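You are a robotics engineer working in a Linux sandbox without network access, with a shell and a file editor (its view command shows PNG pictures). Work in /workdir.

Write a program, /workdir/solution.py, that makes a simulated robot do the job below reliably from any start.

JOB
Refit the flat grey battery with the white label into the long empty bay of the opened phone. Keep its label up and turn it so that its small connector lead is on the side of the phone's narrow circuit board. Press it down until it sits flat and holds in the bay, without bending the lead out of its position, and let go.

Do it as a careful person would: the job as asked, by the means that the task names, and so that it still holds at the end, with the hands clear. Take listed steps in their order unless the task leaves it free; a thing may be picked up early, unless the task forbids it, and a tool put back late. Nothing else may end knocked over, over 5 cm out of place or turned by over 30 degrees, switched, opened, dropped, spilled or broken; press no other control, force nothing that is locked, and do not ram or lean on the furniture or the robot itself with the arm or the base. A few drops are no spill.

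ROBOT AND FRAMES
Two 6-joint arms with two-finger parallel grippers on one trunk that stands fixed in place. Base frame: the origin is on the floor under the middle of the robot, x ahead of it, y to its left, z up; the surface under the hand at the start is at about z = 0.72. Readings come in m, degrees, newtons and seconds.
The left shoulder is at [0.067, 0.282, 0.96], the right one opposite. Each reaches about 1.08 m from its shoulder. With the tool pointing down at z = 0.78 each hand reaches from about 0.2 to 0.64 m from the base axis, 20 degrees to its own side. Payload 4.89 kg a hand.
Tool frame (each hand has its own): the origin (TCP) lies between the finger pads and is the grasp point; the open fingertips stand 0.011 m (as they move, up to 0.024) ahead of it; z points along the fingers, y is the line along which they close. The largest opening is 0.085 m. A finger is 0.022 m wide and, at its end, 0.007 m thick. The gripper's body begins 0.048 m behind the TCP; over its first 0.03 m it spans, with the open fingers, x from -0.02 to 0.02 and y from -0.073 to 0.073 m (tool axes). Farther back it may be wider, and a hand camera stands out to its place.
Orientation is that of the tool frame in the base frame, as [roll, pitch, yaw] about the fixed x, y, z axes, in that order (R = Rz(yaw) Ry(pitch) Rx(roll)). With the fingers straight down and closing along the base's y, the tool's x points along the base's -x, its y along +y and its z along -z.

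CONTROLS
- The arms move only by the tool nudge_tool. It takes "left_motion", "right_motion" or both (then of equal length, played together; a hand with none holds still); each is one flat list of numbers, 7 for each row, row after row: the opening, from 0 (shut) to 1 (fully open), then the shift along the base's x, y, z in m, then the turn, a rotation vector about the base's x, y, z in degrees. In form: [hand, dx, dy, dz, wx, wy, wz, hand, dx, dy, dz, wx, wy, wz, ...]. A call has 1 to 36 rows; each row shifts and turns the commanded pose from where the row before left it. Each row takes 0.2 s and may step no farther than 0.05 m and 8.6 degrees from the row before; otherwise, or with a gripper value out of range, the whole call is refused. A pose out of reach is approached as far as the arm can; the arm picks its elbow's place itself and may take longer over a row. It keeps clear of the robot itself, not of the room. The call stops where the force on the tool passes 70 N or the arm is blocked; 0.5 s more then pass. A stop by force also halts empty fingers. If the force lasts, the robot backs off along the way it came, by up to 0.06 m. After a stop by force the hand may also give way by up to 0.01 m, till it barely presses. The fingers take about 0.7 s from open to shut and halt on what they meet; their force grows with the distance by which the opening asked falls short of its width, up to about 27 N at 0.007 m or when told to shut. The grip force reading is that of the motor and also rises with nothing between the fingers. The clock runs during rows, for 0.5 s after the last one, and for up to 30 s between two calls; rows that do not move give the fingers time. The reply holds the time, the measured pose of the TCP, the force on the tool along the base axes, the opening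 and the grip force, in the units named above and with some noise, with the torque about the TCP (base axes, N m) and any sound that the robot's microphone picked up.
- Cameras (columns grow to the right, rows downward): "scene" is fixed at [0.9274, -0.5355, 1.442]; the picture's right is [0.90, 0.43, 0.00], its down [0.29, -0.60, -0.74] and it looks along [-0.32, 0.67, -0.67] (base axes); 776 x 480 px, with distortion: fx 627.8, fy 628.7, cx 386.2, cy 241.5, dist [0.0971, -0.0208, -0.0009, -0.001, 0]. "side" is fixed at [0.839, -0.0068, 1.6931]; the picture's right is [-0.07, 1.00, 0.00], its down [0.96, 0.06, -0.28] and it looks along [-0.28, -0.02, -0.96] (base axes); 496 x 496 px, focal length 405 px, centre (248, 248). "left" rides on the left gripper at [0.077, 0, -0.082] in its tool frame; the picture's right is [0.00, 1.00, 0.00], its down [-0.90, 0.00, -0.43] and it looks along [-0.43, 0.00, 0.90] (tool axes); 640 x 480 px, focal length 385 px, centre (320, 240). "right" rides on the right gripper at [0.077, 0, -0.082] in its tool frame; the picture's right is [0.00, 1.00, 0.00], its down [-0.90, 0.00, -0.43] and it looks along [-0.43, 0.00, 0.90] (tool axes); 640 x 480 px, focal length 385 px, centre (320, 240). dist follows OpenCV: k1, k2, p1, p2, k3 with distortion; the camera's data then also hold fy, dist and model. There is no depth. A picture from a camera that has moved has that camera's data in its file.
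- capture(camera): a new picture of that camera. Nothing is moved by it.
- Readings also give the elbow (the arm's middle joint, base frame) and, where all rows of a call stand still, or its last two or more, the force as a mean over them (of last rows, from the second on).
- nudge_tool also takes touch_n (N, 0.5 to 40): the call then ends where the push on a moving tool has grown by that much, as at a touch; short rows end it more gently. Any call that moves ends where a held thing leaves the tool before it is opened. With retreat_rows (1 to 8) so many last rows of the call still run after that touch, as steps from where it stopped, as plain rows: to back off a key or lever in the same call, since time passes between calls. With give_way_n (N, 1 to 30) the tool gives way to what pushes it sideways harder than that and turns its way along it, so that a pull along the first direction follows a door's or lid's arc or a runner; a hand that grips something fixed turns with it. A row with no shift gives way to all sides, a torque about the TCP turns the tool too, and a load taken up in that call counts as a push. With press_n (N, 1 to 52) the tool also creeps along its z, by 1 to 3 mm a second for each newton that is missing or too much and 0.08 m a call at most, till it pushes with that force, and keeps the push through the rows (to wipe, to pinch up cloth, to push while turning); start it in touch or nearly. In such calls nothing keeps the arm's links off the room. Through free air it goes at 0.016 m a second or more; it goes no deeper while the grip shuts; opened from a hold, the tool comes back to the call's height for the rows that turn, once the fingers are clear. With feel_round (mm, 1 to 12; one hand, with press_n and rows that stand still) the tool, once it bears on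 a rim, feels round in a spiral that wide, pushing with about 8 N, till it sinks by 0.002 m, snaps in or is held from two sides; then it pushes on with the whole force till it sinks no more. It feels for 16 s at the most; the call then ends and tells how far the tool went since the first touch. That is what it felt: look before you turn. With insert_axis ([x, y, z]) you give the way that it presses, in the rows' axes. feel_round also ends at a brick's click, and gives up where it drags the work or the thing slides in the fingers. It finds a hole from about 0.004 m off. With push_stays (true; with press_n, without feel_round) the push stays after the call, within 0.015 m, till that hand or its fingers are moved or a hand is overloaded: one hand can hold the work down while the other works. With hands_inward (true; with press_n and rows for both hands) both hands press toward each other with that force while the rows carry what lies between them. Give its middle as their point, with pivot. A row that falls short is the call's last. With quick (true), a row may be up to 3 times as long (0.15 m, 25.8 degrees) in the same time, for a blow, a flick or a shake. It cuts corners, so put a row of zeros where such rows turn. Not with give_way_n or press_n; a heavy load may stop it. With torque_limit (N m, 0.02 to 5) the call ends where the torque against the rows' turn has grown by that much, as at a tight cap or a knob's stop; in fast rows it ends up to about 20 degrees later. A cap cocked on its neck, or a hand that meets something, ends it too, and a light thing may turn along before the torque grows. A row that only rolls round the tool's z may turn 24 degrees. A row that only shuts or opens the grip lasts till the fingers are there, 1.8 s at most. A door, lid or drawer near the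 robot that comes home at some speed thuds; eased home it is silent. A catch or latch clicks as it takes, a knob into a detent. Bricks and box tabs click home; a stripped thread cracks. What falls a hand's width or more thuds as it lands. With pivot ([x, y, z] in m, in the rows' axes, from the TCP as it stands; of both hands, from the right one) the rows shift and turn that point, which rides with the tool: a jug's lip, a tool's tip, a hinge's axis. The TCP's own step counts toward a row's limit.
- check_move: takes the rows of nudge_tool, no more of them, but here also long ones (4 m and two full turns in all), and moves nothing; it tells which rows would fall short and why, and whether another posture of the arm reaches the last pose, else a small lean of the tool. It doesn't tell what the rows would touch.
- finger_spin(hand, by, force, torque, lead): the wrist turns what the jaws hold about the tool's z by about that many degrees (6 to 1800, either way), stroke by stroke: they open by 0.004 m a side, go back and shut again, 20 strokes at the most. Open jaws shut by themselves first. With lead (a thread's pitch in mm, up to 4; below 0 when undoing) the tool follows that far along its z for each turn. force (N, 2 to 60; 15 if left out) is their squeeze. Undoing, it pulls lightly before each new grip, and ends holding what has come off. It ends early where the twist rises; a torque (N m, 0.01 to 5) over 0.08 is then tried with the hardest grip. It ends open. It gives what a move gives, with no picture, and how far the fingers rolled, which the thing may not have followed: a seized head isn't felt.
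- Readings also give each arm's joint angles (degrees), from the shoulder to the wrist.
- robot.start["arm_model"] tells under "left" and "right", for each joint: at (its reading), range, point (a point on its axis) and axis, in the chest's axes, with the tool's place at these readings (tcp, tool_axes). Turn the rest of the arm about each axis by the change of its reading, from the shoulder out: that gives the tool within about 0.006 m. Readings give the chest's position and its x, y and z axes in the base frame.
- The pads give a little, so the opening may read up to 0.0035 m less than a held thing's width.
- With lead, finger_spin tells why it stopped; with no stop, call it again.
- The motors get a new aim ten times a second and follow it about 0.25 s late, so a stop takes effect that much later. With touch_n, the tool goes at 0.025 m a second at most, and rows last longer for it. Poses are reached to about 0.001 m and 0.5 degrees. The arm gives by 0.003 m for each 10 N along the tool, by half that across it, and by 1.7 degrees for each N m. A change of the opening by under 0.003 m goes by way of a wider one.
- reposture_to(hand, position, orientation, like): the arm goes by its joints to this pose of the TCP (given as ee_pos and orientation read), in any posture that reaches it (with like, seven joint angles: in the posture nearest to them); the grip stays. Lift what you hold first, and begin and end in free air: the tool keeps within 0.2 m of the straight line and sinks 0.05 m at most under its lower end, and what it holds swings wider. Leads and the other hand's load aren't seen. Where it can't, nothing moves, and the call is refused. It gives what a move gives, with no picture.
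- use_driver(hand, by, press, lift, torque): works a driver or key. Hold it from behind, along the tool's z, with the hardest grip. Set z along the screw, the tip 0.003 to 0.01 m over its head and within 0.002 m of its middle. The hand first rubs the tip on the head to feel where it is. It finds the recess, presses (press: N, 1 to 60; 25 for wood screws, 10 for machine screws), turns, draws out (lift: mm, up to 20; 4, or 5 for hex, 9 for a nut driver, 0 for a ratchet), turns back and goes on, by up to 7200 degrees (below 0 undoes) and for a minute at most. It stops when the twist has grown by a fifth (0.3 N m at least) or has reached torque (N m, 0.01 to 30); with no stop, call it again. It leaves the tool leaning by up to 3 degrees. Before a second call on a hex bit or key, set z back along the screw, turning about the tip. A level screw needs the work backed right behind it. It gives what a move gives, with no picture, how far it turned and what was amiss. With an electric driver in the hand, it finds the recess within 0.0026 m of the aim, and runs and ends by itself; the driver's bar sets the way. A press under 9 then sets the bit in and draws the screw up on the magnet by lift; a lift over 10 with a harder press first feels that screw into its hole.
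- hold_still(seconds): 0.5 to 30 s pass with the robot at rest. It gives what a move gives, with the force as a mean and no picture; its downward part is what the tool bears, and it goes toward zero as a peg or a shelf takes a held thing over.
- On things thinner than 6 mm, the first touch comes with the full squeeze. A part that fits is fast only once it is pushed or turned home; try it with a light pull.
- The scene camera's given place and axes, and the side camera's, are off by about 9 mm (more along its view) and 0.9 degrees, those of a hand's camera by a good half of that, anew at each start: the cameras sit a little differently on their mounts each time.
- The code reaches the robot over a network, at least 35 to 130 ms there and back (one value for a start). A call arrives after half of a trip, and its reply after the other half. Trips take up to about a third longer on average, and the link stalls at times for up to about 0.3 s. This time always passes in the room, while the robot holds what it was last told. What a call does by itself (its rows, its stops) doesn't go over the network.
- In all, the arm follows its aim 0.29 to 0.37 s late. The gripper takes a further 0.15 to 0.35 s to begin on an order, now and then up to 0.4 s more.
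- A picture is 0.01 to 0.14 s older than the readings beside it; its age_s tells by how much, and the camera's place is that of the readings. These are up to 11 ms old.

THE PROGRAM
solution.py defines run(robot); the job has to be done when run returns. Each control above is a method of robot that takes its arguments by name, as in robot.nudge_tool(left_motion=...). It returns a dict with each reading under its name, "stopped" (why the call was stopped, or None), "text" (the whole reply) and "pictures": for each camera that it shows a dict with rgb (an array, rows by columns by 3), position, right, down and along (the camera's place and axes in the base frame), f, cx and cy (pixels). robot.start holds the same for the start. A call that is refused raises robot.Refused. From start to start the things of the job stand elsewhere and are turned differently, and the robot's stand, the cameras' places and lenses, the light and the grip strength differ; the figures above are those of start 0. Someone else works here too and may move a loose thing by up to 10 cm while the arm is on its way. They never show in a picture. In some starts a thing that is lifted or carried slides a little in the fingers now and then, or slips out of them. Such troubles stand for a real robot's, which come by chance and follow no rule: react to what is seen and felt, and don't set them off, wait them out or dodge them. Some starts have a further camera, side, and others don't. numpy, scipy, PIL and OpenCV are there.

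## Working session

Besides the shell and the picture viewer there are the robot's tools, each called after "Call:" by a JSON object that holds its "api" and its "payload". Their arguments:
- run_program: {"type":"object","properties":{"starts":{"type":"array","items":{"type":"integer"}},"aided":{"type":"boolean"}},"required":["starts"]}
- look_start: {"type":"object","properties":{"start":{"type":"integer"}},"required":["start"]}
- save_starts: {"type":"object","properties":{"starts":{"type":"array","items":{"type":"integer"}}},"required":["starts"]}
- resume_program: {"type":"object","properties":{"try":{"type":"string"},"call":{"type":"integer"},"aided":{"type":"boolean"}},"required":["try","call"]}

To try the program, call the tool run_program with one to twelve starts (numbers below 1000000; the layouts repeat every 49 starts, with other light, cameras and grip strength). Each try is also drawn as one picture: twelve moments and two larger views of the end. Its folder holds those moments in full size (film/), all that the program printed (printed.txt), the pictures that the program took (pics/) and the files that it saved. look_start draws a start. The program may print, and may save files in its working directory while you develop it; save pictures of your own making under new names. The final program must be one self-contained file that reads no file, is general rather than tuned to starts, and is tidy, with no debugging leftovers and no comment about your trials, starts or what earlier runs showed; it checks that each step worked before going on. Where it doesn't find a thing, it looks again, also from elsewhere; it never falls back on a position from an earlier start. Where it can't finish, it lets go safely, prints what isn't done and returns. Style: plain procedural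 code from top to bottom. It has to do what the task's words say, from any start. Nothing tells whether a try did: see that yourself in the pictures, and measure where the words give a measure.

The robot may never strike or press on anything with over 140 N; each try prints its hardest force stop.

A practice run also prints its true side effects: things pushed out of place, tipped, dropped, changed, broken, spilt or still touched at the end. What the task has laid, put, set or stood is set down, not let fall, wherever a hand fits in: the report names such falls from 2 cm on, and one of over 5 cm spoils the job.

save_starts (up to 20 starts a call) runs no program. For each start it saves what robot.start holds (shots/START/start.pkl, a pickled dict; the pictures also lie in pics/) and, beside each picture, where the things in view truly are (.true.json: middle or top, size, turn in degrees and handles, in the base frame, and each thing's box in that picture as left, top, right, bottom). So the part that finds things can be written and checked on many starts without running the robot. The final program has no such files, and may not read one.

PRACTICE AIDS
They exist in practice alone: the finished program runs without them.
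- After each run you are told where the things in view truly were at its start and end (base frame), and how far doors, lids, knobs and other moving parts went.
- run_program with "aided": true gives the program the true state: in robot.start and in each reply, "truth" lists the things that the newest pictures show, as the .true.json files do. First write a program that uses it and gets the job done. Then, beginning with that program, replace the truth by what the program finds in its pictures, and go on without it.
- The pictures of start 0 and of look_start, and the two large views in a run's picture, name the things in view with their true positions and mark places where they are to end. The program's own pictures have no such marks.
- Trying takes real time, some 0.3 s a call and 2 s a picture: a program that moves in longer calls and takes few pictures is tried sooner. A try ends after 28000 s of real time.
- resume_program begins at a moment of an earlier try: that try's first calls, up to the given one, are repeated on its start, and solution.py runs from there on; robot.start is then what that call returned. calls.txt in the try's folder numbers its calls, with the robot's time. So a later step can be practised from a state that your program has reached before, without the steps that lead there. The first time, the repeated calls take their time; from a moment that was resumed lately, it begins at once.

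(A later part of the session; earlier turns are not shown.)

```bash
cd /workdir; ls; ls dev runs; cat dev/main.py
```

```text
dev
pics
runs
shots
solution.py
start0
dev:
aided1.py
ba.pkl
ba.py
cal005.npy
debug_tail.py
exp_head.py
kin.py
m1.png
m2.png
main.py
model_ba.py
mont.py
off.py
pr.sh
reach.py
rect.py
rect2.py
showlog.py
t1.py
t2.py
tab.py
tab2.py
vis.py

runs:
004_start7
005_start7
006_start7
007_start0
008_start38
008_start39
008_start4
009_start7
010_start7
011_start7
012_start7
013_start7
014_start0
014_start1
014_start2
014_start3
014_start38
014_start5
"""Refit the battery into the opened phone, with the left arm and its hand camera.

The battery is slid onto a free patch of the bench, gripped across its width, carried low to
the phone, lined up with the bay by eye, let go and pressed home with the shut fingertips.
Poses are pairs of a position and a rotation matrix in the base frame.
"""
import cv2
import numpy as np
from scipy.optimize import least_squares
from scipy.spatial.transform import Rotation

TABLE = 0.72
UP = np.array([0.0, 0.0, 1.0])

# Sizes in m. A thing's origin is the middle of its underside. The battery lies right in the
# phone when their axes agree: the lead and the circuit board are then both on the -y side.
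LENGTH, WIDTH, THICKNESS = 0.117, 0.0465, 0.0036
RIM = 0.007
SEAT = np.array([-0.0047, 0.0116, 0.001])
CORNERS = np.array([(-1, -1, 0), (1, -1, 0), (1, 1, 0), (-1, 1, 0)]) * (LENGTH / 2, WIDTH / 2, 0)

# Rectangles that show on each thing, in mm: x from, x to, y from, y to, height, and
# 1 if brighter or -1 if darker than what surrounds them.
BATTERY = [
    (-58.5, 58.5, -23.0, 23.0, 3.6, 1),    # body
    (-27.1, 50.5, -17.6, 17.6, 3.6, 1),    # label
    (-53.0, -36.8, -5.6, 5.6, 3.6, -1),    # contact frame
    (27.0, 44.8, -11.8, -3.7, 3.6, -1),    # bar code
]
PHONE = [
    (-77.2, 77.2, -36.9, 36.9, 6.4, -1),   # inside of the rim
    (-75.2, -66.1, 21.2, 31.1, 4.9, 1),    # speaker
    (-77.6, -67.1, -7.0, 7.2, 4.8, 1),     # port
    (-74.6, -70.9, -2.8, 2.9, 5.1, -1),    # window in the port
    (-65.7, -52.6, -35.9, -14.4, 4.6, 1),  # shield
    (-31.9, -28.5, -26.6, -20.3, 3.5, 1),  # socket for the lead
    (-21.9, -0.5, -34.7, -16.3, 4.4, 1),   # chips
    (0.9, 12.5, -34.9, -16.0, 4.5, 1),
    (13.6, 31.8, -34.7, -16.3, 4.4, 1),
    (36.2, 39.0, -31.1, -18.9, 3.2, 1),    # connectors
    (40.9, 43.7, -31.1, -18.9, 3.2, 1),
    (45.7, 48.5, -31.1, -18.9, 3.2, 1),
    (61.2, 72.7, -31.6, -20.5, 5.1, 1),    # camera bracket
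    (62.3, 72.6, -7.2, 11.2, 4.9, 1),      # antenna plate
]
FOUND = 0.5  # share of a thing's visible edges that must be matched, lengthwise and crosswise

# Openings of the fingers in m.
WIDE, ASTRIDE, HOLDING, SHUT = 0.085, 0.056, 0.039, 0.0

# Places of the TCP, with the tool's tilt in degrees, from which the bench is searched.
LOOKOUTS = [((0.63, 0.02, 0.96), 0), ((0.72, 0.02, 0.92), 15), ((0.70, 0.11, 0.95), 15),
            ((0.70, -0.06, 0.95), 15), ((0.56, 0.10, 0.95), 0), ((0.78, 0.03, 0.93), 25)]
ATTEMPTS = 7


class Setback(Exception):
    """A step did not work; the job is taken up again with a new look at the bench."""


# ---------------------------------------------------------------- geometry

def turn(degrees, axis='z'):
    return Rotation.from_euler(axis, degrees, degrees=True).as_matrix()


def wrap(degrees):
    return (degrees + 180) % 360 - 180


def yaw_of(R):
    return np.degrees(np.arctan2(R[1, 0], R[0, 0]))


def slant_of(R):
    return np.degrees(np.arccos(min(1.0, R[2, 2])))


def flat(vector):
    return vector * (1, 1, 0)


def tool_axes(heading, tilt):
    """Fingers down and leaning by tilt toward heading, with the camera behind them."""
    return turn(heading) @ turn(-tilt, 'y') @ np.diag([-1.0, 1.0, -1.0])


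def finger_length(opening):
    """How far the fingertips stand ahead of the TCP; they swing forward as they shut."""
    return np.sqrt(0.0575 ** 2 - (opening / 2 - 0.0055) ** 2) - 0.033


def fingertip(R, opening):
    """From the TCP to the lowest part of the fingertips, which is their rear edge when the tool leans."""
    return R @ (0.011 if R[2, 0] < -0.05 else 0.0, 0.0, finger_length(opening))


def seat_of(phone):
    return phone[0] + phone[1] @ SEAT


def misfit(battery, phone):
    """The level shift and the turn that bring the battery over its seat, and its worst corner's error."""
    shift = flat(seat_of(phone) - battery[0])
    twist = wrap(yaw_of(phone[1]) - yaw_of(battery[1]))
    gaps = CORNERS @ turn(twist).T - CORNERS + shift @ phone[1]
    return shift, twist, np.abs(gaps[:, :2]).max()


# ---------------------------------------------------------------- seeing

def project(view, points):
    q = (points - view['position']) @ view['axes'].T
    return q[..., :2] / np.maximum(q[..., 2:], 1e-3) * view['f'] + view['centre']


def sample(image, pixels):
    pixels = pixels.astype(np.float32)
    return cv2.remap(image, pixels[..., 0], pixels[..., 1], cv2.INTER_LINEAR)


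def edge_points(rectangles):
    """Points on the rectangles' edges, and at each the direction toward the brighter side."""
    points, normals = [], []
    for x0, x1, y0, y1, z, sign in rectangles:
        corners = np.array([(x0, y0, z), (x1, y0, z), (x1, y1, z), (x0, y1, z)])
        for a, b in zip(corners, np.roll(corners, -1, axis=0)):
            length = np.linalg.norm(b - a)
            for share in np.linspace(0.15, 0.85, int(2 + 2 * np.sqrt(length))):
                points.append((a + share * (b - a)) / 1000)
                normals.append(sign * np.cross(UP, b - a) / length)
    return np.array(points), np.array(normals)


def slopes_from_above(view, origin, cells, step):
    """The brightness gradient on a level square grid, and which of its cells the picture shows."""
    ticks = (np.arange(2 * cells) - 0.5) * step / 2
    x, y = np.meshgrid(ticks, ticks)
    pixels = project(view, origin + np.dstack([x, y, np.zeros_like(x)]))
    shade = cv2.GaussianBlur(sample(view['shade'], pixels), (0, 0), 1.5)
    shown = cv2.erode(sample(view['clear'], pixels), np.ones((9, 9), np.uint8))
    slopes = np.dstack(np.gradient(shade)[::-1]) * shown[..., None]
    return cv2.resize(slopes, (cells, cells), interpolation=cv2.INTER_AREA), shown[::2, ::2] > 0


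def rough_poses(view, edges, middle, radius, yaws, step=0.002):
    """The best few level poses for a thing, by matching the directions of its edges."""
    points, normals = edges
    pad = int(np.linalg.norm(points, axis=1).max() / step) + 2
    cells = 2 * (int(radius / step) + pad) + 1
    matches = []
    for z in middle[2] + np.array([-0.008, 0.0, 0.008]):
        origin = np.r_[middle[:2] - cells // 2 * step, z]
        slopes, _ = slopes_from_above(view, origin + points[:, 2].mean() * UP, cells, step)
        directions = slopes / np.sqrt((slopes ** 2).sum(axis=2, keepdims=True) + 0.02 ** 2)
        for yaw in yaws:
            level = turn(yaw)[:2].T
            columns, rows = np.rint(points @ level / step).astype(int).T + pad
            template = np.zeros((2 * pad + 1, 2 * pad + 1, 2), np.float32)
            np.add.at(template, (rows, columns), normals @ level)
            _, score, _, at = cv2.minMaxLoc(cv2.matchTemplate(directions, template, cv2.TM_CCORR))
            matches.append((score, origin + np.r_[np.add(at, pad) * step, 0], yaw))
    kept = []
    for _, p, yaw in sorted(matches, key=lambda match: -match[0]):
        if len(kept) < 8 and all(np.linalg.norm(p - q) > 0.007 or abs(wrap(yaw - w)) > 10 for q, w in kept):
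            kept.append((p, yaw))
    return [(p, turn(yaw)) for p, yaw in kept]


def match_edges(view, points, normals, reach):
    """Search reach mm to both sides of each edge point for the edge in the picture.

    Gives the points' pixels, the search directions, the distances to the edges in pixels
    (nan where there is none) and which points are in plain sight.
    """
    pixels = project(view, points)
    along = project(view, points + 0.001 * np.cross(normals, UP)) - pixels
    across = along[:, ::-1] * (1, -1) / np.linalg.norm(along, axis=1, keepdims=True)
    per_mm = ((project(view, points + 0.001 * normals) - pixels) * across).sum(axis=1)
    across *= np.sign(per_mm)[:, None]
    shares = np.linspace(-1, 1, 33)
    steps = shares * reach * np.maximum(np.abs(per_mm), 1.5)[:, None]
    line = pixels[:, None] + steps[..., None] * across[:, None]
    rise = sample(view['shade'], line + across[:, None]) - sample(view['shade'], line - across[:, None])
    best = np.argmax(np.sqrt(np.maximum(rise, 0)) * (1 - 0.5 * shares ** 2), axis=1)[:, None]
    peak = np.take_along_axis(rise, best, axis=1)
    near = np.abs(steps - np.take_along_axis(steps, best, axis=1)) < 2
    weights = np.maximum(rise - 0.6 * peak, 0) * near + 1e-9
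    distances = (weights * steps).sum(axis=1) / weights.sum(axis=1)
    in_sight = sample(view['clear'], pixels[:, None])[:, 0] > 0
    is_edge = ((peak > 0.05) & (np.abs(shares[best]) < 1))[:, 0]
    return pixels, across, np.where(is_edge & in_sight, distances, np.nan), in_sight


def refine(view, edges, pose, slant):
    """Fit a rough pose to the picture; gives the share of edges matched and the pose."""
    points, normals = edges

    def posed(x):
        return pose[0] + x[:3] / 1000, Rotation.from_rotvec(x[3:], degrees=True).as_matrix() @ pose[1]

    def errors(x, points, targets, across, scale):
        p, R = posed(x)
        misses = ((project(view, p + points @ R.T) - targets) * across).sum(axis=1) / scale
        return np.r_[0.6 * np.sign(misses) * np.sqrt(np.log1p(misses ** 2)), x[2] / 8, x[3:5] / slant]

    x = np.zeros(6)
    for reach in (3.5, 2.5, 2.0, 1.5, 1.5, 1.5):
        p, R = posed(x)
        pixels, across, distances, in_sight = match_edges(view, p + points @ R.T, normals @ R.T, reach)
        use = np.isfinite(distances)
        if use.sum() < 30:
            return 0.0, pose
        targets = pixels[use] + distances[use, None] * across[use]
        x = least_squares(errors, x, args=(points[use], targets, across[use], reach / 2), max_nfev=8).x
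    matched = np.abs(np.nan_to_num(distances, nan=9)) < 1.2
    groups = normals[:, 0] == 0, normals[:, 1] == 0
    return min(matched[g].sum() / max(in_sight[g].sum(), 0.35 * g.sum()) for g in groups), posed(x)


def find(view, thing, near=None):
    """The pose of a thing, close to the pose near or anywhere on the bench; None if it is not seen."""
    edges = edge_points(thing)
    if near is None:
        ahead = view['axes'][2]
        middle = view['position'] + ahead * (TABLE - view['position'][2]) / ahead[2]
        poses = rough_poses(view, edges, middle, 0.25, np.arange(0, 360, 4))
    else:
        poses = [near] + rough_poses(view, edges, near[0], 0.03, yaw_of(near[1]) + np.arange(-15, 16, 3))
    slant = 4.0 if thing is BATTERY else 0.7
    score, pose = max((refine(view, edges, pose, slant) for pose in poses), key=lambda fit: fit[0])
    return pose if score > FOUND else None


def hide(view, points):
    """The view with the outline of some points marked as hidden."""
    outline = cv2.convexHull(project(view, points).astype(np.int32))
    return dict(view, clear=cv2.fillConvexPoly(view['clear'].copy(), outline, 0))


def hide_battery(view, battery):
    box = np.vstack([CORNERS, CORNERS + THICKNESS * UP]) * (1.01, 1.03, 1)
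    return hide(view, battery[0] + box @ battery[1].T)


def covers(pose, half_length, half_width, points):
    local = np.abs((points - pose[0]) @ pose[1])
    return (local[..., 0] < half_length) & (local[..., 1] < half_width)


def table_grid(view, xs, ys):
    """Points on the table, their brightness and whether the picture shows them; rows run along x."""
    x, y = np.meshgrid(xs, ys)
    points = np.dstack([x, y, np.full_like(x, TABLE)])
    pixels = project(view, points)
    shade = sample(cv2.GaussianBlur(view['shade'], (0, 0), 1.0), pixels)
    return points, shade, sample(view['clear'], pixels) > 0


def free_lane(view, battery, phone):
    """The y of a lane to the phone, midway between the things that lie on either side of it."""
    seat = seat_of(phone)
    ys = seat[1] + np.arange(-0.16, 0.16, 0.002)
    points, shade, shown = table_grid(view, seat[0] + np.arange(-0.07, 0.02, 0.002), ys)
    beside = shown & ~covers(phone, 0.09, 0.047, points) & ~covers(battery, 0.07, 0.045, points)
    surface = np.percentile(shade[beside], 70)
    taken = ys[(beside & (np.abs(shade - surface) > 0.6)).sum(axis=1) > 3]
    right = taken[taken < phone[0][1]].max(initial=ys[0])
    left = taken[taken > phone[0][1]].min(initial=ys[-1])
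    room = min(0.08, (left - right) / 2)
    return min(max(seat[1], right + room), left - room)


def free_spot(view, battery, lane, step=0.002):
    """The point of the lane with most plain bench round it, counting less to the sides, where the hand leans."""
    xs = view['position'][0] + np.arange(-0.1, 0.3, step)
    points, shade, shown = table_grid(view, xs, lane + np.arange(-70, 71) * step / 0.7)
    plain = shown & ((np.hypot(*np.gradient(shade)) < 0.05) | covers(battery, 0.075, 0.055, points))
    room = cv2.distanceTransform(plain.astype(np.uint8), cv2.DIST_L2, 5)[70] * step
    if room.max() < 0.05:
        return None
    return np.array([xs[room > room.max() - 0.004].mean(), lane, TABLE])


def look(arm):
    """A picture from the settled hand, with the camera's place corrected and the fingers marked as hidden."""
    note(arm, arm['robot'].hold_still(seconds=0.5))
    picture = arm['robot'].capture(camera='left')['pictures']['left']
    axes = np.array([picture['right'], picture['down'], picture['along']])
    grey = picture['rgb'].astype(np.float32).mean(axis=2)
    view = {'position': picture['position'] + arm['lens'] @ axes, 'axes': axes, 'f': picture['f'],
            'centre': np.array([picture['cx'], picture['cy']]),
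            'shade': cv2.GaussianBlur(np.log(grey + 30), (0, 0), 0.7),
            'clear': np.pad(np.ones(np.subtract(grey.shape, 8), np.uint8), 4)}
    opening = arm['reply']['left_opening']
    end = finger_length(opening)
    finger = np.array([(x, opening / 2 + y, end - z) for x in (-0.011, 0.011)
                       for y, z in ((0, 0), (0.008, 0), (0, 0.06), (0.035, 0.05))])
    for side in (1, -1):
        view = hide(view, arm['p'] + (finger * (1, side, 1)) @ arm['R'].T)
    return view


def calibrate(arm, sightings):
    """Correct the camera's place on its mount from (view, pose) pairs of one thing lying on the table.

    All sightings must agree on one place at the table's height. Gives the corrected last pose.
    """
    rows, wanted = [np.eye(3, 5) * 0.1], [np.zeros(3)]
    for view, (p, _) in sightings:
        rows.append(np.c_[view['axes'].T, -np.eye(3, 2)])
        wanted.append(TABLE * UP - p)
    change = np.linalg.lstsq(np.vstack(rows), np.concatenate(wanted), rcond=None)[0][:3]
    if np.linalg.norm(arm['lens'] + change) > 0.03:
        raise Setback('the pictures do not agree on where things lie')
    arm['lens'] = arm['lens'] + change
    view, (p, R) = sightings[-1]
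    return p + change @ view['axes'], R


def look_for_battery(arm, expected):
    view = look(arm)
    battery = find(view, BATTERY, expected)
    if battery is None:
        raise Setback('the battery is not where it should be')
    return view, battery


def look_at_bay(arm, battery, phone):
    """Both poses from one picture, so that the camera's errors cancel between them."""
    view, battery = look_for_battery(arm, battery)
    phone = find(hide_battery(view, battery), PHONE, phone)
    if phone is None:
        raise Setback('the phone is not where it should be')
    return battery, phone


# ---------------------------------------------------------------- moving

def note(arm, reply):
    arm['p'] = np.array(reply['left_ee_pos'])
    arm['R'] = Rotation.from_euler('xyz', reply['left_orientation'], degrees=True).as_matrix()
    arm['reply'] = reply


def rows_to(arm, p, R, step):
    shift = p - arm['p']
    rotation = Rotation.from_matrix(R @ arm['R'].T).as_rotvec(degrees=True)
    count = int(np.clip(np.ceil(max(np.linalg.norm(shift) / step, np.linalg.norm(rotation) / 6)), 1, 36))
    return [float(v) for v in (arm['opening'] / WIDE, *shift / count, *rotation / count)] * count


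def move(arm, p, R=None, step=0.025, **options):
    """Go straight to a pose of the TCP. With touch_n, tells whether something was touched on the way."""
    rows = rows_to(arm, np.asarray(p), arm['R'] if R is None else R, step)
    note(arm, arm['robot'].nudge_tool(left_motion=rows, **options))
    stopped = arm['reply']['stopped'] or ''
    if 'left the tool' in stopped:
        if arm['opening'] == HOLDING:
            raise Setback('the battery slipped out of the fingers')
    elif stopped and 'touch_n' not in options:
        raise Setback('the arm was stopped: ' + stopped)
    return bool(stopped)


def set_fingers(arm, opening):
    arm['opening'] = opening
    move(arm, arm['p'])


def rise(arm, height):
    move(arm, arm['p'] + height * UP, step=0.01)


def tips_to(arm, point, R):
    move(arm, point - fingertip(R, arm['opening']), R)


def tips(arm):
    return arm['p'] + fingertip(arm['R'], arm['opening'])


def touch_down(arm, depth):
    """Sink until the fingertips meet something; gives its height."""
    if not move(arm, arm['p'] - depth * UP, step=0.001, touch_n=2.5):
        raise Setback('the fingertips met nothing')
    return tips(arm)[2]


def tilt_to_reach(arm, point, heading, least):
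    """The smallest tilt with which the fingertips reach a little past a point."""
    for tilt in (least, 12, 14, 16, 18, 20, 22, 24):
        R = tool_axes(heading, tilt)
        rows = rows_to(arm, point + (0.02, 0, 0.02) - fingertip(R, WIDTH), R, 0.05)
        if 'fall short' not in arm['robot'].check_move(left_motion=rows)['text']:
            return tilt
    return 26


def heading_at(phone):
    """Along the phone, away from the robot."""
    return (yaw_of(phone[1]) + 90) % 180 - 90


def hold_offset(arm, battery):
    return arm['R'].T @ (battery[0] - arm['p']), arm['R'].T @ battery[1]


def held_pose(arm, offset):
    return arm['p'] + arm['R'] @ offset[0], arm['R'] @ offset[1]


def carry(arm, offset, point, yaw, height):
    """Bring the held battery over a point and turn it to yaw, with the TCP at the given height."""
    R = turn(wrap(yaw - yaw_of(held_pose(arm, offset)[1]))) @ arm['R']
    move(arm, flat(point - R @ offset[0]) + height * UP, R, step=0.02)


# ---------------------------------------------------------------- the steps of the job

def survey(arm):
    """Find the battery, the phone and a free spot in line with it, from as many lookouts as it takes."""
    views, battery, phone = [], None, None
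    for place, tilt in LOOKOUTS:
        move(arm, place, tool_axes(0, tilt), step=0.035)
        if arm['opening'] != WIDE:
            set_fingers(arm, WIDE)
        view = look(arm)
        views.append(view)
        battery = find(view, BATTERY) or battery
        if tilt > 0:
            seen = find(hide_battery(view, battery) if battery else view, PHONE)
            if seen:
                phone, phone_view = seen, view
        if battery and phone:
            lane = free_lane(phone_view, battery, phone)
            for view in views:
                spot = free_spot(view, battery, lane)
                if spot is not None:
                    return battery, phone, spot
    missing = 'the battery' if battery is None else 'the phone' if phone is None else 'a free spot'
    raise Setback(missing + ' was not found')


def slide_to(arm, battery, spot):
    """Slide the battery under the shut fingertips to where the hand has room round it."""
    R = tool_axes(0, tilt_to_reach(arm, battery[0], 0, least=0))
    arm['opening'] = SHUT
    tips_to(arm, battery[0] + 0.06 * UP, R)
    view, battery = look_for_battery(arm, battery)
    for _ in range(3):
        way = flat(spot - battery[0])
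        if np.linalg.norm(way) < 0.015:
            return view, battery
        tips_to(arm, flat(battery[0]) + (TABLE + 0.022) * UP, R)
        touch_down(arm, 0.026)
        move(arm, arm['p'] + way, step=0.01, press_n=4)
        rise(arm, 0.06)
        view, battery = look_for_battery(arm, (flat(spot) + TABLE * UP, battery[1]))
    raise Setback('the battery did not slide')


def pick_up(arm, sighting, heading, tilt):
    """Grip the battery across its middle and lift it a little; gives its pose in the tool's frame."""
    battery = sighting[1]
    R = tool_axes(heading, tilt)
    arm['opening'] = ASTRIDE
    tips_to(arm, flat(battery[0]) + (TABLE + 0.05) * UP, R)
    battery = calibrate(arm, [sighting, look_for_battery(arm, battery)])
    for height in (0.02, 0.01):
        heading += (yaw_of(battery[1]) - heading + 90) % 180 - 90
        grip_point = flat(battery[0]) - turn(heading) @ (0.004, 0, 0)
        tips_to(arm, grip_point + (TABLE + height) * UP, tool_axes(heading, tilt))
        if height > 0.01:
            _, battery = look_for_battery(arm, battery)
    touch_down(arm, 0.016)
    rise(arm, 0.0016)  # the fingertips swing down by this much as they shut
    set_fingers(arm, HOLDING)
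    arm['pick'] = arm['p'], arm['R']
    if abs(arm['reply']['left_opening'] - 0.0475) > 0.0013:
        raise Setback('the fingers did not get a good hold')
    offset = hold_offset(arm, battery)
    rise(arm, 0.015)
    _, battery = look_for_battery(arm, held_pose(arm, offset))
    if battery[0][2] < TABLE + 0.01 or slant_of(battery[1]) > 4:
        raise Setback('the battery did not come up level')
    return hold_offset(arm, battery)


def lay_in(arm, offset, phone, lane):
    """Carry the battery low to the bay, line it up just over the rim and let go."""
    on_table = arm['pick'][0][2]
    travel, release = on_table + 0.015, on_table + RIM + 0.0008
    straight = yaw_of(phone[1]) - heading_at(phone)
    carry(arm, offset, (arm['p'][0], lane, 0), straight, travel)
    carry(arm, offset, (seat_of(phone)[0] - 0.01, lane, 0), straight, travel)
    carry(arm, offset, seat_of(phone), yaw_of(phone[1]), travel)
    for tries in range(10):
        battery, phone = look_at_bay(arm, held_pose(arm, offset), phone)
        offset = hold_offset(arm, battery)
        _, _, error = misfit(battery, phone)
        if slant_of(phone[1].T @ battery[1]) > 5:
            raise Setback('the battery has tipped in the fingers')
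        if arm['p'][2] < release + 0.0015 and error < 0.0007 + 0.0001 * tries:
            set_fingers(arm, ASTRIDE - 0.002)
            rise(arm, 0.015)
            return (seat_of(phone), phone[1]), phone
        if error > 0.004:
            rise(arm, travel - arm['p'][2])
        carry(arm, offset, seat_of(phone), yaw_of(phone[1]), travel if error > 0.004 else release + 0.004)
        if error <= 0.004:
            battery = held_pose(arm, offset)
            target = flat(arm['p'] + misfit(battery, phone)[0]) + release * UP
            if move(arm, target, step=0.002, touch_n=2.5):
                rise(arm, 0.0016)
    raise Setback('the battery could not be lined up with the bay')


def press_home(arm, battery, phone):
    """Press on the battery's middle until it snaps in, and check that it stays down."""
    R = tool_axes(heading_at(phone), tilt_to_reach(arm, seat_of(phone), heading_at(phone), least=12))
    over = (TABLE + 0.02) * UP
    tips_to(arm, flat(battery[0]) + over + 0.005 * UP, R)
    battery, phone = look_at_bay(arm, battery, phone)
    set_fingers(arm, SHUT)
    if misfit(battery, phone)[2] > 0.0025:
        raise Setback('the battery does not lie in the bay')
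    tips_to(arm, flat(battery[0]) + over - 0.006 * UP, R)
    before = touch_down(arm, 0.016)
    snapped = False
    for force in (20, 30):
        move(arm, arm['p'] - 0.025 * UP, step=0.001, touch_n=force)
        snapped = 'snap' in arm['reply']['text']
        if snapped:
            break
    rise(arm, 0.005)
    after = touch_down(arm, 0.012)
    rise(arm, 0.02)
    set_fingers(arm, ASTRIDE)
    battery, phone = look_at_bay(arm, battery, phone)
    if not (snapped or before - after > 0.0008):
        raise Setback('the battery did not snap in')
    if misfit(battery, phone)[2] > 0.002 or slant_of(phone[1].T @ battery[1]) > 1.5:
        raise Setback('the battery does not sit flat in the bay')


def let_go(arm):
    """Set down what is held where it was picked up, and lift the hand clear."""
    if arm['opening'] == HOLDING:
        if arm['reply']['left_opening'] > HOLDING + 0.004:
            p, R = arm['pick']
            rise(arm, max(0.0, p[2] + 0.018 - arm['p'][2]))
            move(arm, (arm['p'][0], p[1], arm['p'][2]))
            move(arm, (p[0], p[1], arm['p'][2]))
            move(arm, p + 0.002 * UP, step=0.001, touch_n=2.5)
        set_fingers(arm, ASTRIDE)
    rise(arm, max(0.0, min(0.06, 0.96 - arm['p'][2])))


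def run(robot):
    arm = {'robot': robot, 'opening': WIDE, 'lens': np.zeros(3)}
    note(arm, robot.start)
    for _ in range(ATTEMPTS):
        try:
            let_go(arm)
            battery, phone, spot = survey(arm)
            if misfit(battery, phone)[2] > 0.01:
                tilt = tilt_to_reach(arm, seat_of(phone), heading_at(phone), least=12)
                sighting = slide_to(arm, battery, spot)
                heading = wrap(yaw_of(sighting[1][1]) - yaw_of(phone[1]) + heading_at(phone))
                offset = pick_up(arm, sighting, heading, tilt)
                battery, phone = lay_in(arm, offset, phone, spot[1])
            press_home(arm, battery, phone)
            let_go(arm)
            move(arm, LOOKOUTS[1][0], tool_axes(0, 10))
            print('Done: the battery sits in the bay.')
            return
        except (Setback, robot.Refused) as trouble:
            print('Setback:', trouble)
    let_go(arm)
    print('Not done: the battery is not seated in the bay.')
```

```bash
cd /workdir; cat dev/debug_tail.py; cat dev/exp_head.py; cat dev/showlog.py; cat dev/off.py; cat dev/pr.sh
```

```text
# ================= debug wrapper (development only)
import pickle as _pk, time as _tm
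np.set_printoptions(suppress=True, precision=1, linewidth=200)
_LOG = []; _TR = {}; _ARM = {}
_find, _refine, _note, _cal, _tilt, _look, _misfit, _spot = find, refine, note, calibrate, tilt_to_reach, look, misfit, free_spot
_S = []
def refine(*a):
    r = _refine(*a); _S.append(r); return r
def find(view, thing, near=None):
    _S.clear(); t0 = _tm.process_time()
    r = _find(view, thing, near)
    best = max(_S, key=lambda f: f[0]); p, R = best[1]
    other = max([f[0] for f in _S if np.linalg.norm(f[1][0] - p) > 0.01 or abs(wrap(yaw_of(f[1][1]) - yaw_of(R))) > 5] + [0])
    name = 'phone battery' if thing is BATTERY else 'opened phone'
    t = _TR.get(name); e = ''
    if t: e = 'err %s %.1f' % ((p - np.r_[t['centre'][:2], t['foot_top_z'][0]]) * 1000, wrap(yaw_of(R) - t['yaw']))
    print('   #%d %s %.2f/%.2f %s yaw %.1f sl %.1f %s (%.1fs)' % (len(_LOG) - 1, 'B' if thing is BATTERY else 'P', best[0], other, p * 1000, yaw_of(R), slant_of(R), e, _tm.process_time() - t0))
    _LOG[-1]['finds'].append((name, near, best))
    return r
def calibrate(arm, s):
    r = _cal(arm, s); print('   lens', arm['lens'] * 1000); return r
def tilt_to_reach(*a, **k):
    r = _tilt(*a, **k); print('   tilt', r); return r
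def free_spot(*a):
    r = _spot(*a); print('   spot', None if r is None else r * 1000); return r
def misfit(b, p):
    r = _misfit(b, p); print('   misfit', (r[0] @ p[1])[:2] * 1000, '%.2f deg, worst %.2f, dz %.1f, slant %.1f' % (r[1], r[2] * 1000, (p[1].T @ (b[0] - p[0]))[2] * 1000, slant_of(p[1].T @ b[1]))); return r
class _Proxy:
    def __init__(s, r): s.r = r; s.start = r.start; s.Refused = r.Refused
    def check_move(s, **k): return s.r.check_move(**k)
    def hold_still(s, **k): s.last = s.r.hold_still(**k); return s.last
    def nudge_tool(s, **k):
        r = s.r.nudge_tool(**k); m = np.array(k['left_motion']).reshape(-1, 7)
        ex = [l for l in r['text'].split('\n') if not l.startswith(('left', 'right', 'chest', 'time', 'stopped'))]
        print('%5.1f d' % r['time_s'], m[:, 1:4].sum(0) * 1000, {a: b for a, b in k.items() if a != 'left_motion'} or '', '->', np.array(r['left_ee_pos']) * 1000, r['left_orientation'][1:], 'F', r['left_force'], 'o', r['left_opening'], (r['stopped'] or '')[:62].replace('the force on the tool changed', 'TOUCH'), ex or '')
        return r
    def capture(s, **k):
        c = s.r.capture(**k); _TR.clear(); _TR.update({t['name']: t for t in c.get('truth', [])})
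        _LOG.append(dict(c, r={a: b for a, b in s.last.items() if a != 'truth'}, finds=[], lens=_ARM['arm']['lens'].copy()))
        return c
def note(arm, r): _ARM['arm'] = arm; _note(arm, r)
_run = run
def run(robot):
    import sys, io
    out = sys.stdout; buf = io.StringIO(); sys.stdout = buf
    try: _run(_Proxy(robot))
    finally:
        sys.stdout = out; open('trace.txt', 'w').write(buf.getvalue()); _pk.dump(_LOG, open('log.pkl', 'wb'))
        print('\n'.join(l for l in buf.getvalue().split('\n') if l.startswith(('Setback', 'Done', 'Not'))))
_lane = free_lane
def free_lane(*a):
    r = _lane(*a); print('   lane %.1f' % (r * 1000)); return r
import numpy as np, pickle, json
from scipy.spatial.transform import Rotation as Rot
np.set_printoptions(suppress=True, linewidth=200)
def pose(r):
    return np.array(r['left_ee_pos']), Rot.from_euler('xyz', r['left_orientation'], degrees=True).as_matrix()
def tool(head, tilt, far=False):
    R = Rot.from_euler('z', head, degrees=True).as_matrix() @ Rot.from_euler('y', -tilt, degrees=True).as_matrix()
    return R @ (np.diag([1, -1, -1.]) if far else np.diag([-1, 1, -1.]))
def show(tag, r):
    extra = [l for l in r['text'].split('\n') if not l.startswith(('left', 'right', 'chest', 'time'))]
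    print(f"{r['time_s']:6.1f}", tag, r['left_ee_pos'], r['left_orientation'], 'F', r['left_force'], 'T', r['left_torque'], 'open', r['left_opening'], r['left_gripper_force'], r['stopped'], extra)
    return r
def move(robot, r, p, R, g, step=0.025, **kw):
    p0, R0 = pose(r)
    d = np.array(p) - p0; w = Rot.from_matrix(R @ R0.T).as_rotvec(degrees=True)
    n = int(max(1, np.ceil(np.linalg.norm(d) / step), np.ceil(np.linalg.norm(w) / 6)))
    r = robot.nudge_tool(left_motion=[g, *(d / n), *(w / n)] * n, **kw)
    return show(f'move {np.round(p,4)}', r)
def rel(robot, g, d, n=1, **kw):
    return show(f'rel {d} x{n}', robot.nudge_tool(left_motion=[g, *d, 0, 0, 0] * n, **kw))
LOG = []
def shot(robot, r, cam='left', tag=''):
    c = robot.capture(camera=cam)
    c = dict(c); c['r'] = {k: v for k, v in r.items() if k not in ('pictures', 'truth')}; c['tag'] = tag
    LOG.append(c)
    T = {t['name']: t for t in c.get('truth', [])}
    print('   shot', len(LOG) - 1, tag, [(n, T[n]['centre'], T[n].get('yaw'), T[n].get('tilt'), T[n].get('now'), T[n].get('foot_top_z')) for n in ('phone battery', 'opened phone', 'phone battery lead') if n in T])
    if cam == 'left':
        p, R = pose(r); q = c['pictures']['left']
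        print('      cam in tool', np.round(R.T @ (q['position'] - p) * 1000, 1), np.round(R.T @ q['along'], 4), q['age_s'])
    return T
def dump():
    pickle.dump(LOG, open('log.pkl', 'wb'))
def tip(w):
    return 0.011 - 0.044 + np.sqrt(0.0575**2 - (0.037 - (0.085 - w) / 2)**2)
import sys,pickle,cv2
from mont import *
run=sys.argv[1]; idx=[int(a) for a in sys.argv[4:]]
L=pickle.load(open(f'../runs/{run}/log.pkl','rb'))
ims=[cv2.cvtColor(list(L[i]['pictures'].values())[0]['rgb'],cv2.COLOR_RGB2BGR) for i in idx]
mont(ims,'m1.png',int(sys.argv[2]),float(sys.argv[3]),idx)
import sys,pickle; sys.path.insert(0,'/workdir/dev')
from main import *
import main
np.set_printoptions(suppress=True,precision=1,linewidth=200)
class Fake:
    def __init__(s,l): s.l=l
    def hold_still(s,**k): return s.l['r']
    def capture(s,**k): return s.l
def view_of(l,lens=None):
    arm={'robot':Fake(l),'lens':l.get('lens',np.zeros(3)) if lens is None else lens}
    return look(arm)
def load(run): return pickle.load(open(f'/workdir/runs/{run}/log.pkl','rb'))
def draw(l,poses=(),v=None):
    v=v or view_of(l); im=l['pictures']['left']['rgb'][...,::-1].copy()
    cs,_=cv2.findContours(v['clear'],cv2.RETR_LIST,cv2.CHAIN_APPROX_SIMPLE); cv2.drawContours(im,cs,-1,(255,0,255),1)
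    for thing,(p,R) in poses:
        P,N=edge_points(thing)
        for u in project(v,p+P@R.T): cv2.circle(im,tuple(int(round(a*4)) for a in u),4,(0,0,255) if thing is BATTERY else (0,255,0),-1,cv2.LINE_AA,2)
    return im
grep -v "cam in tool" /workdir/runs/$1/printed.txt | sed -e "s/'phone battery lead'/L/; s/'phone battery'/B/; s/'opened phone'/P/; s/, None//g; s/None \[\]//; s/the force on the tool changed by as much.*/touch/; s/(P, [^)]*), //; s/ T \[[^]]*\]//" | cut -c1-220
```

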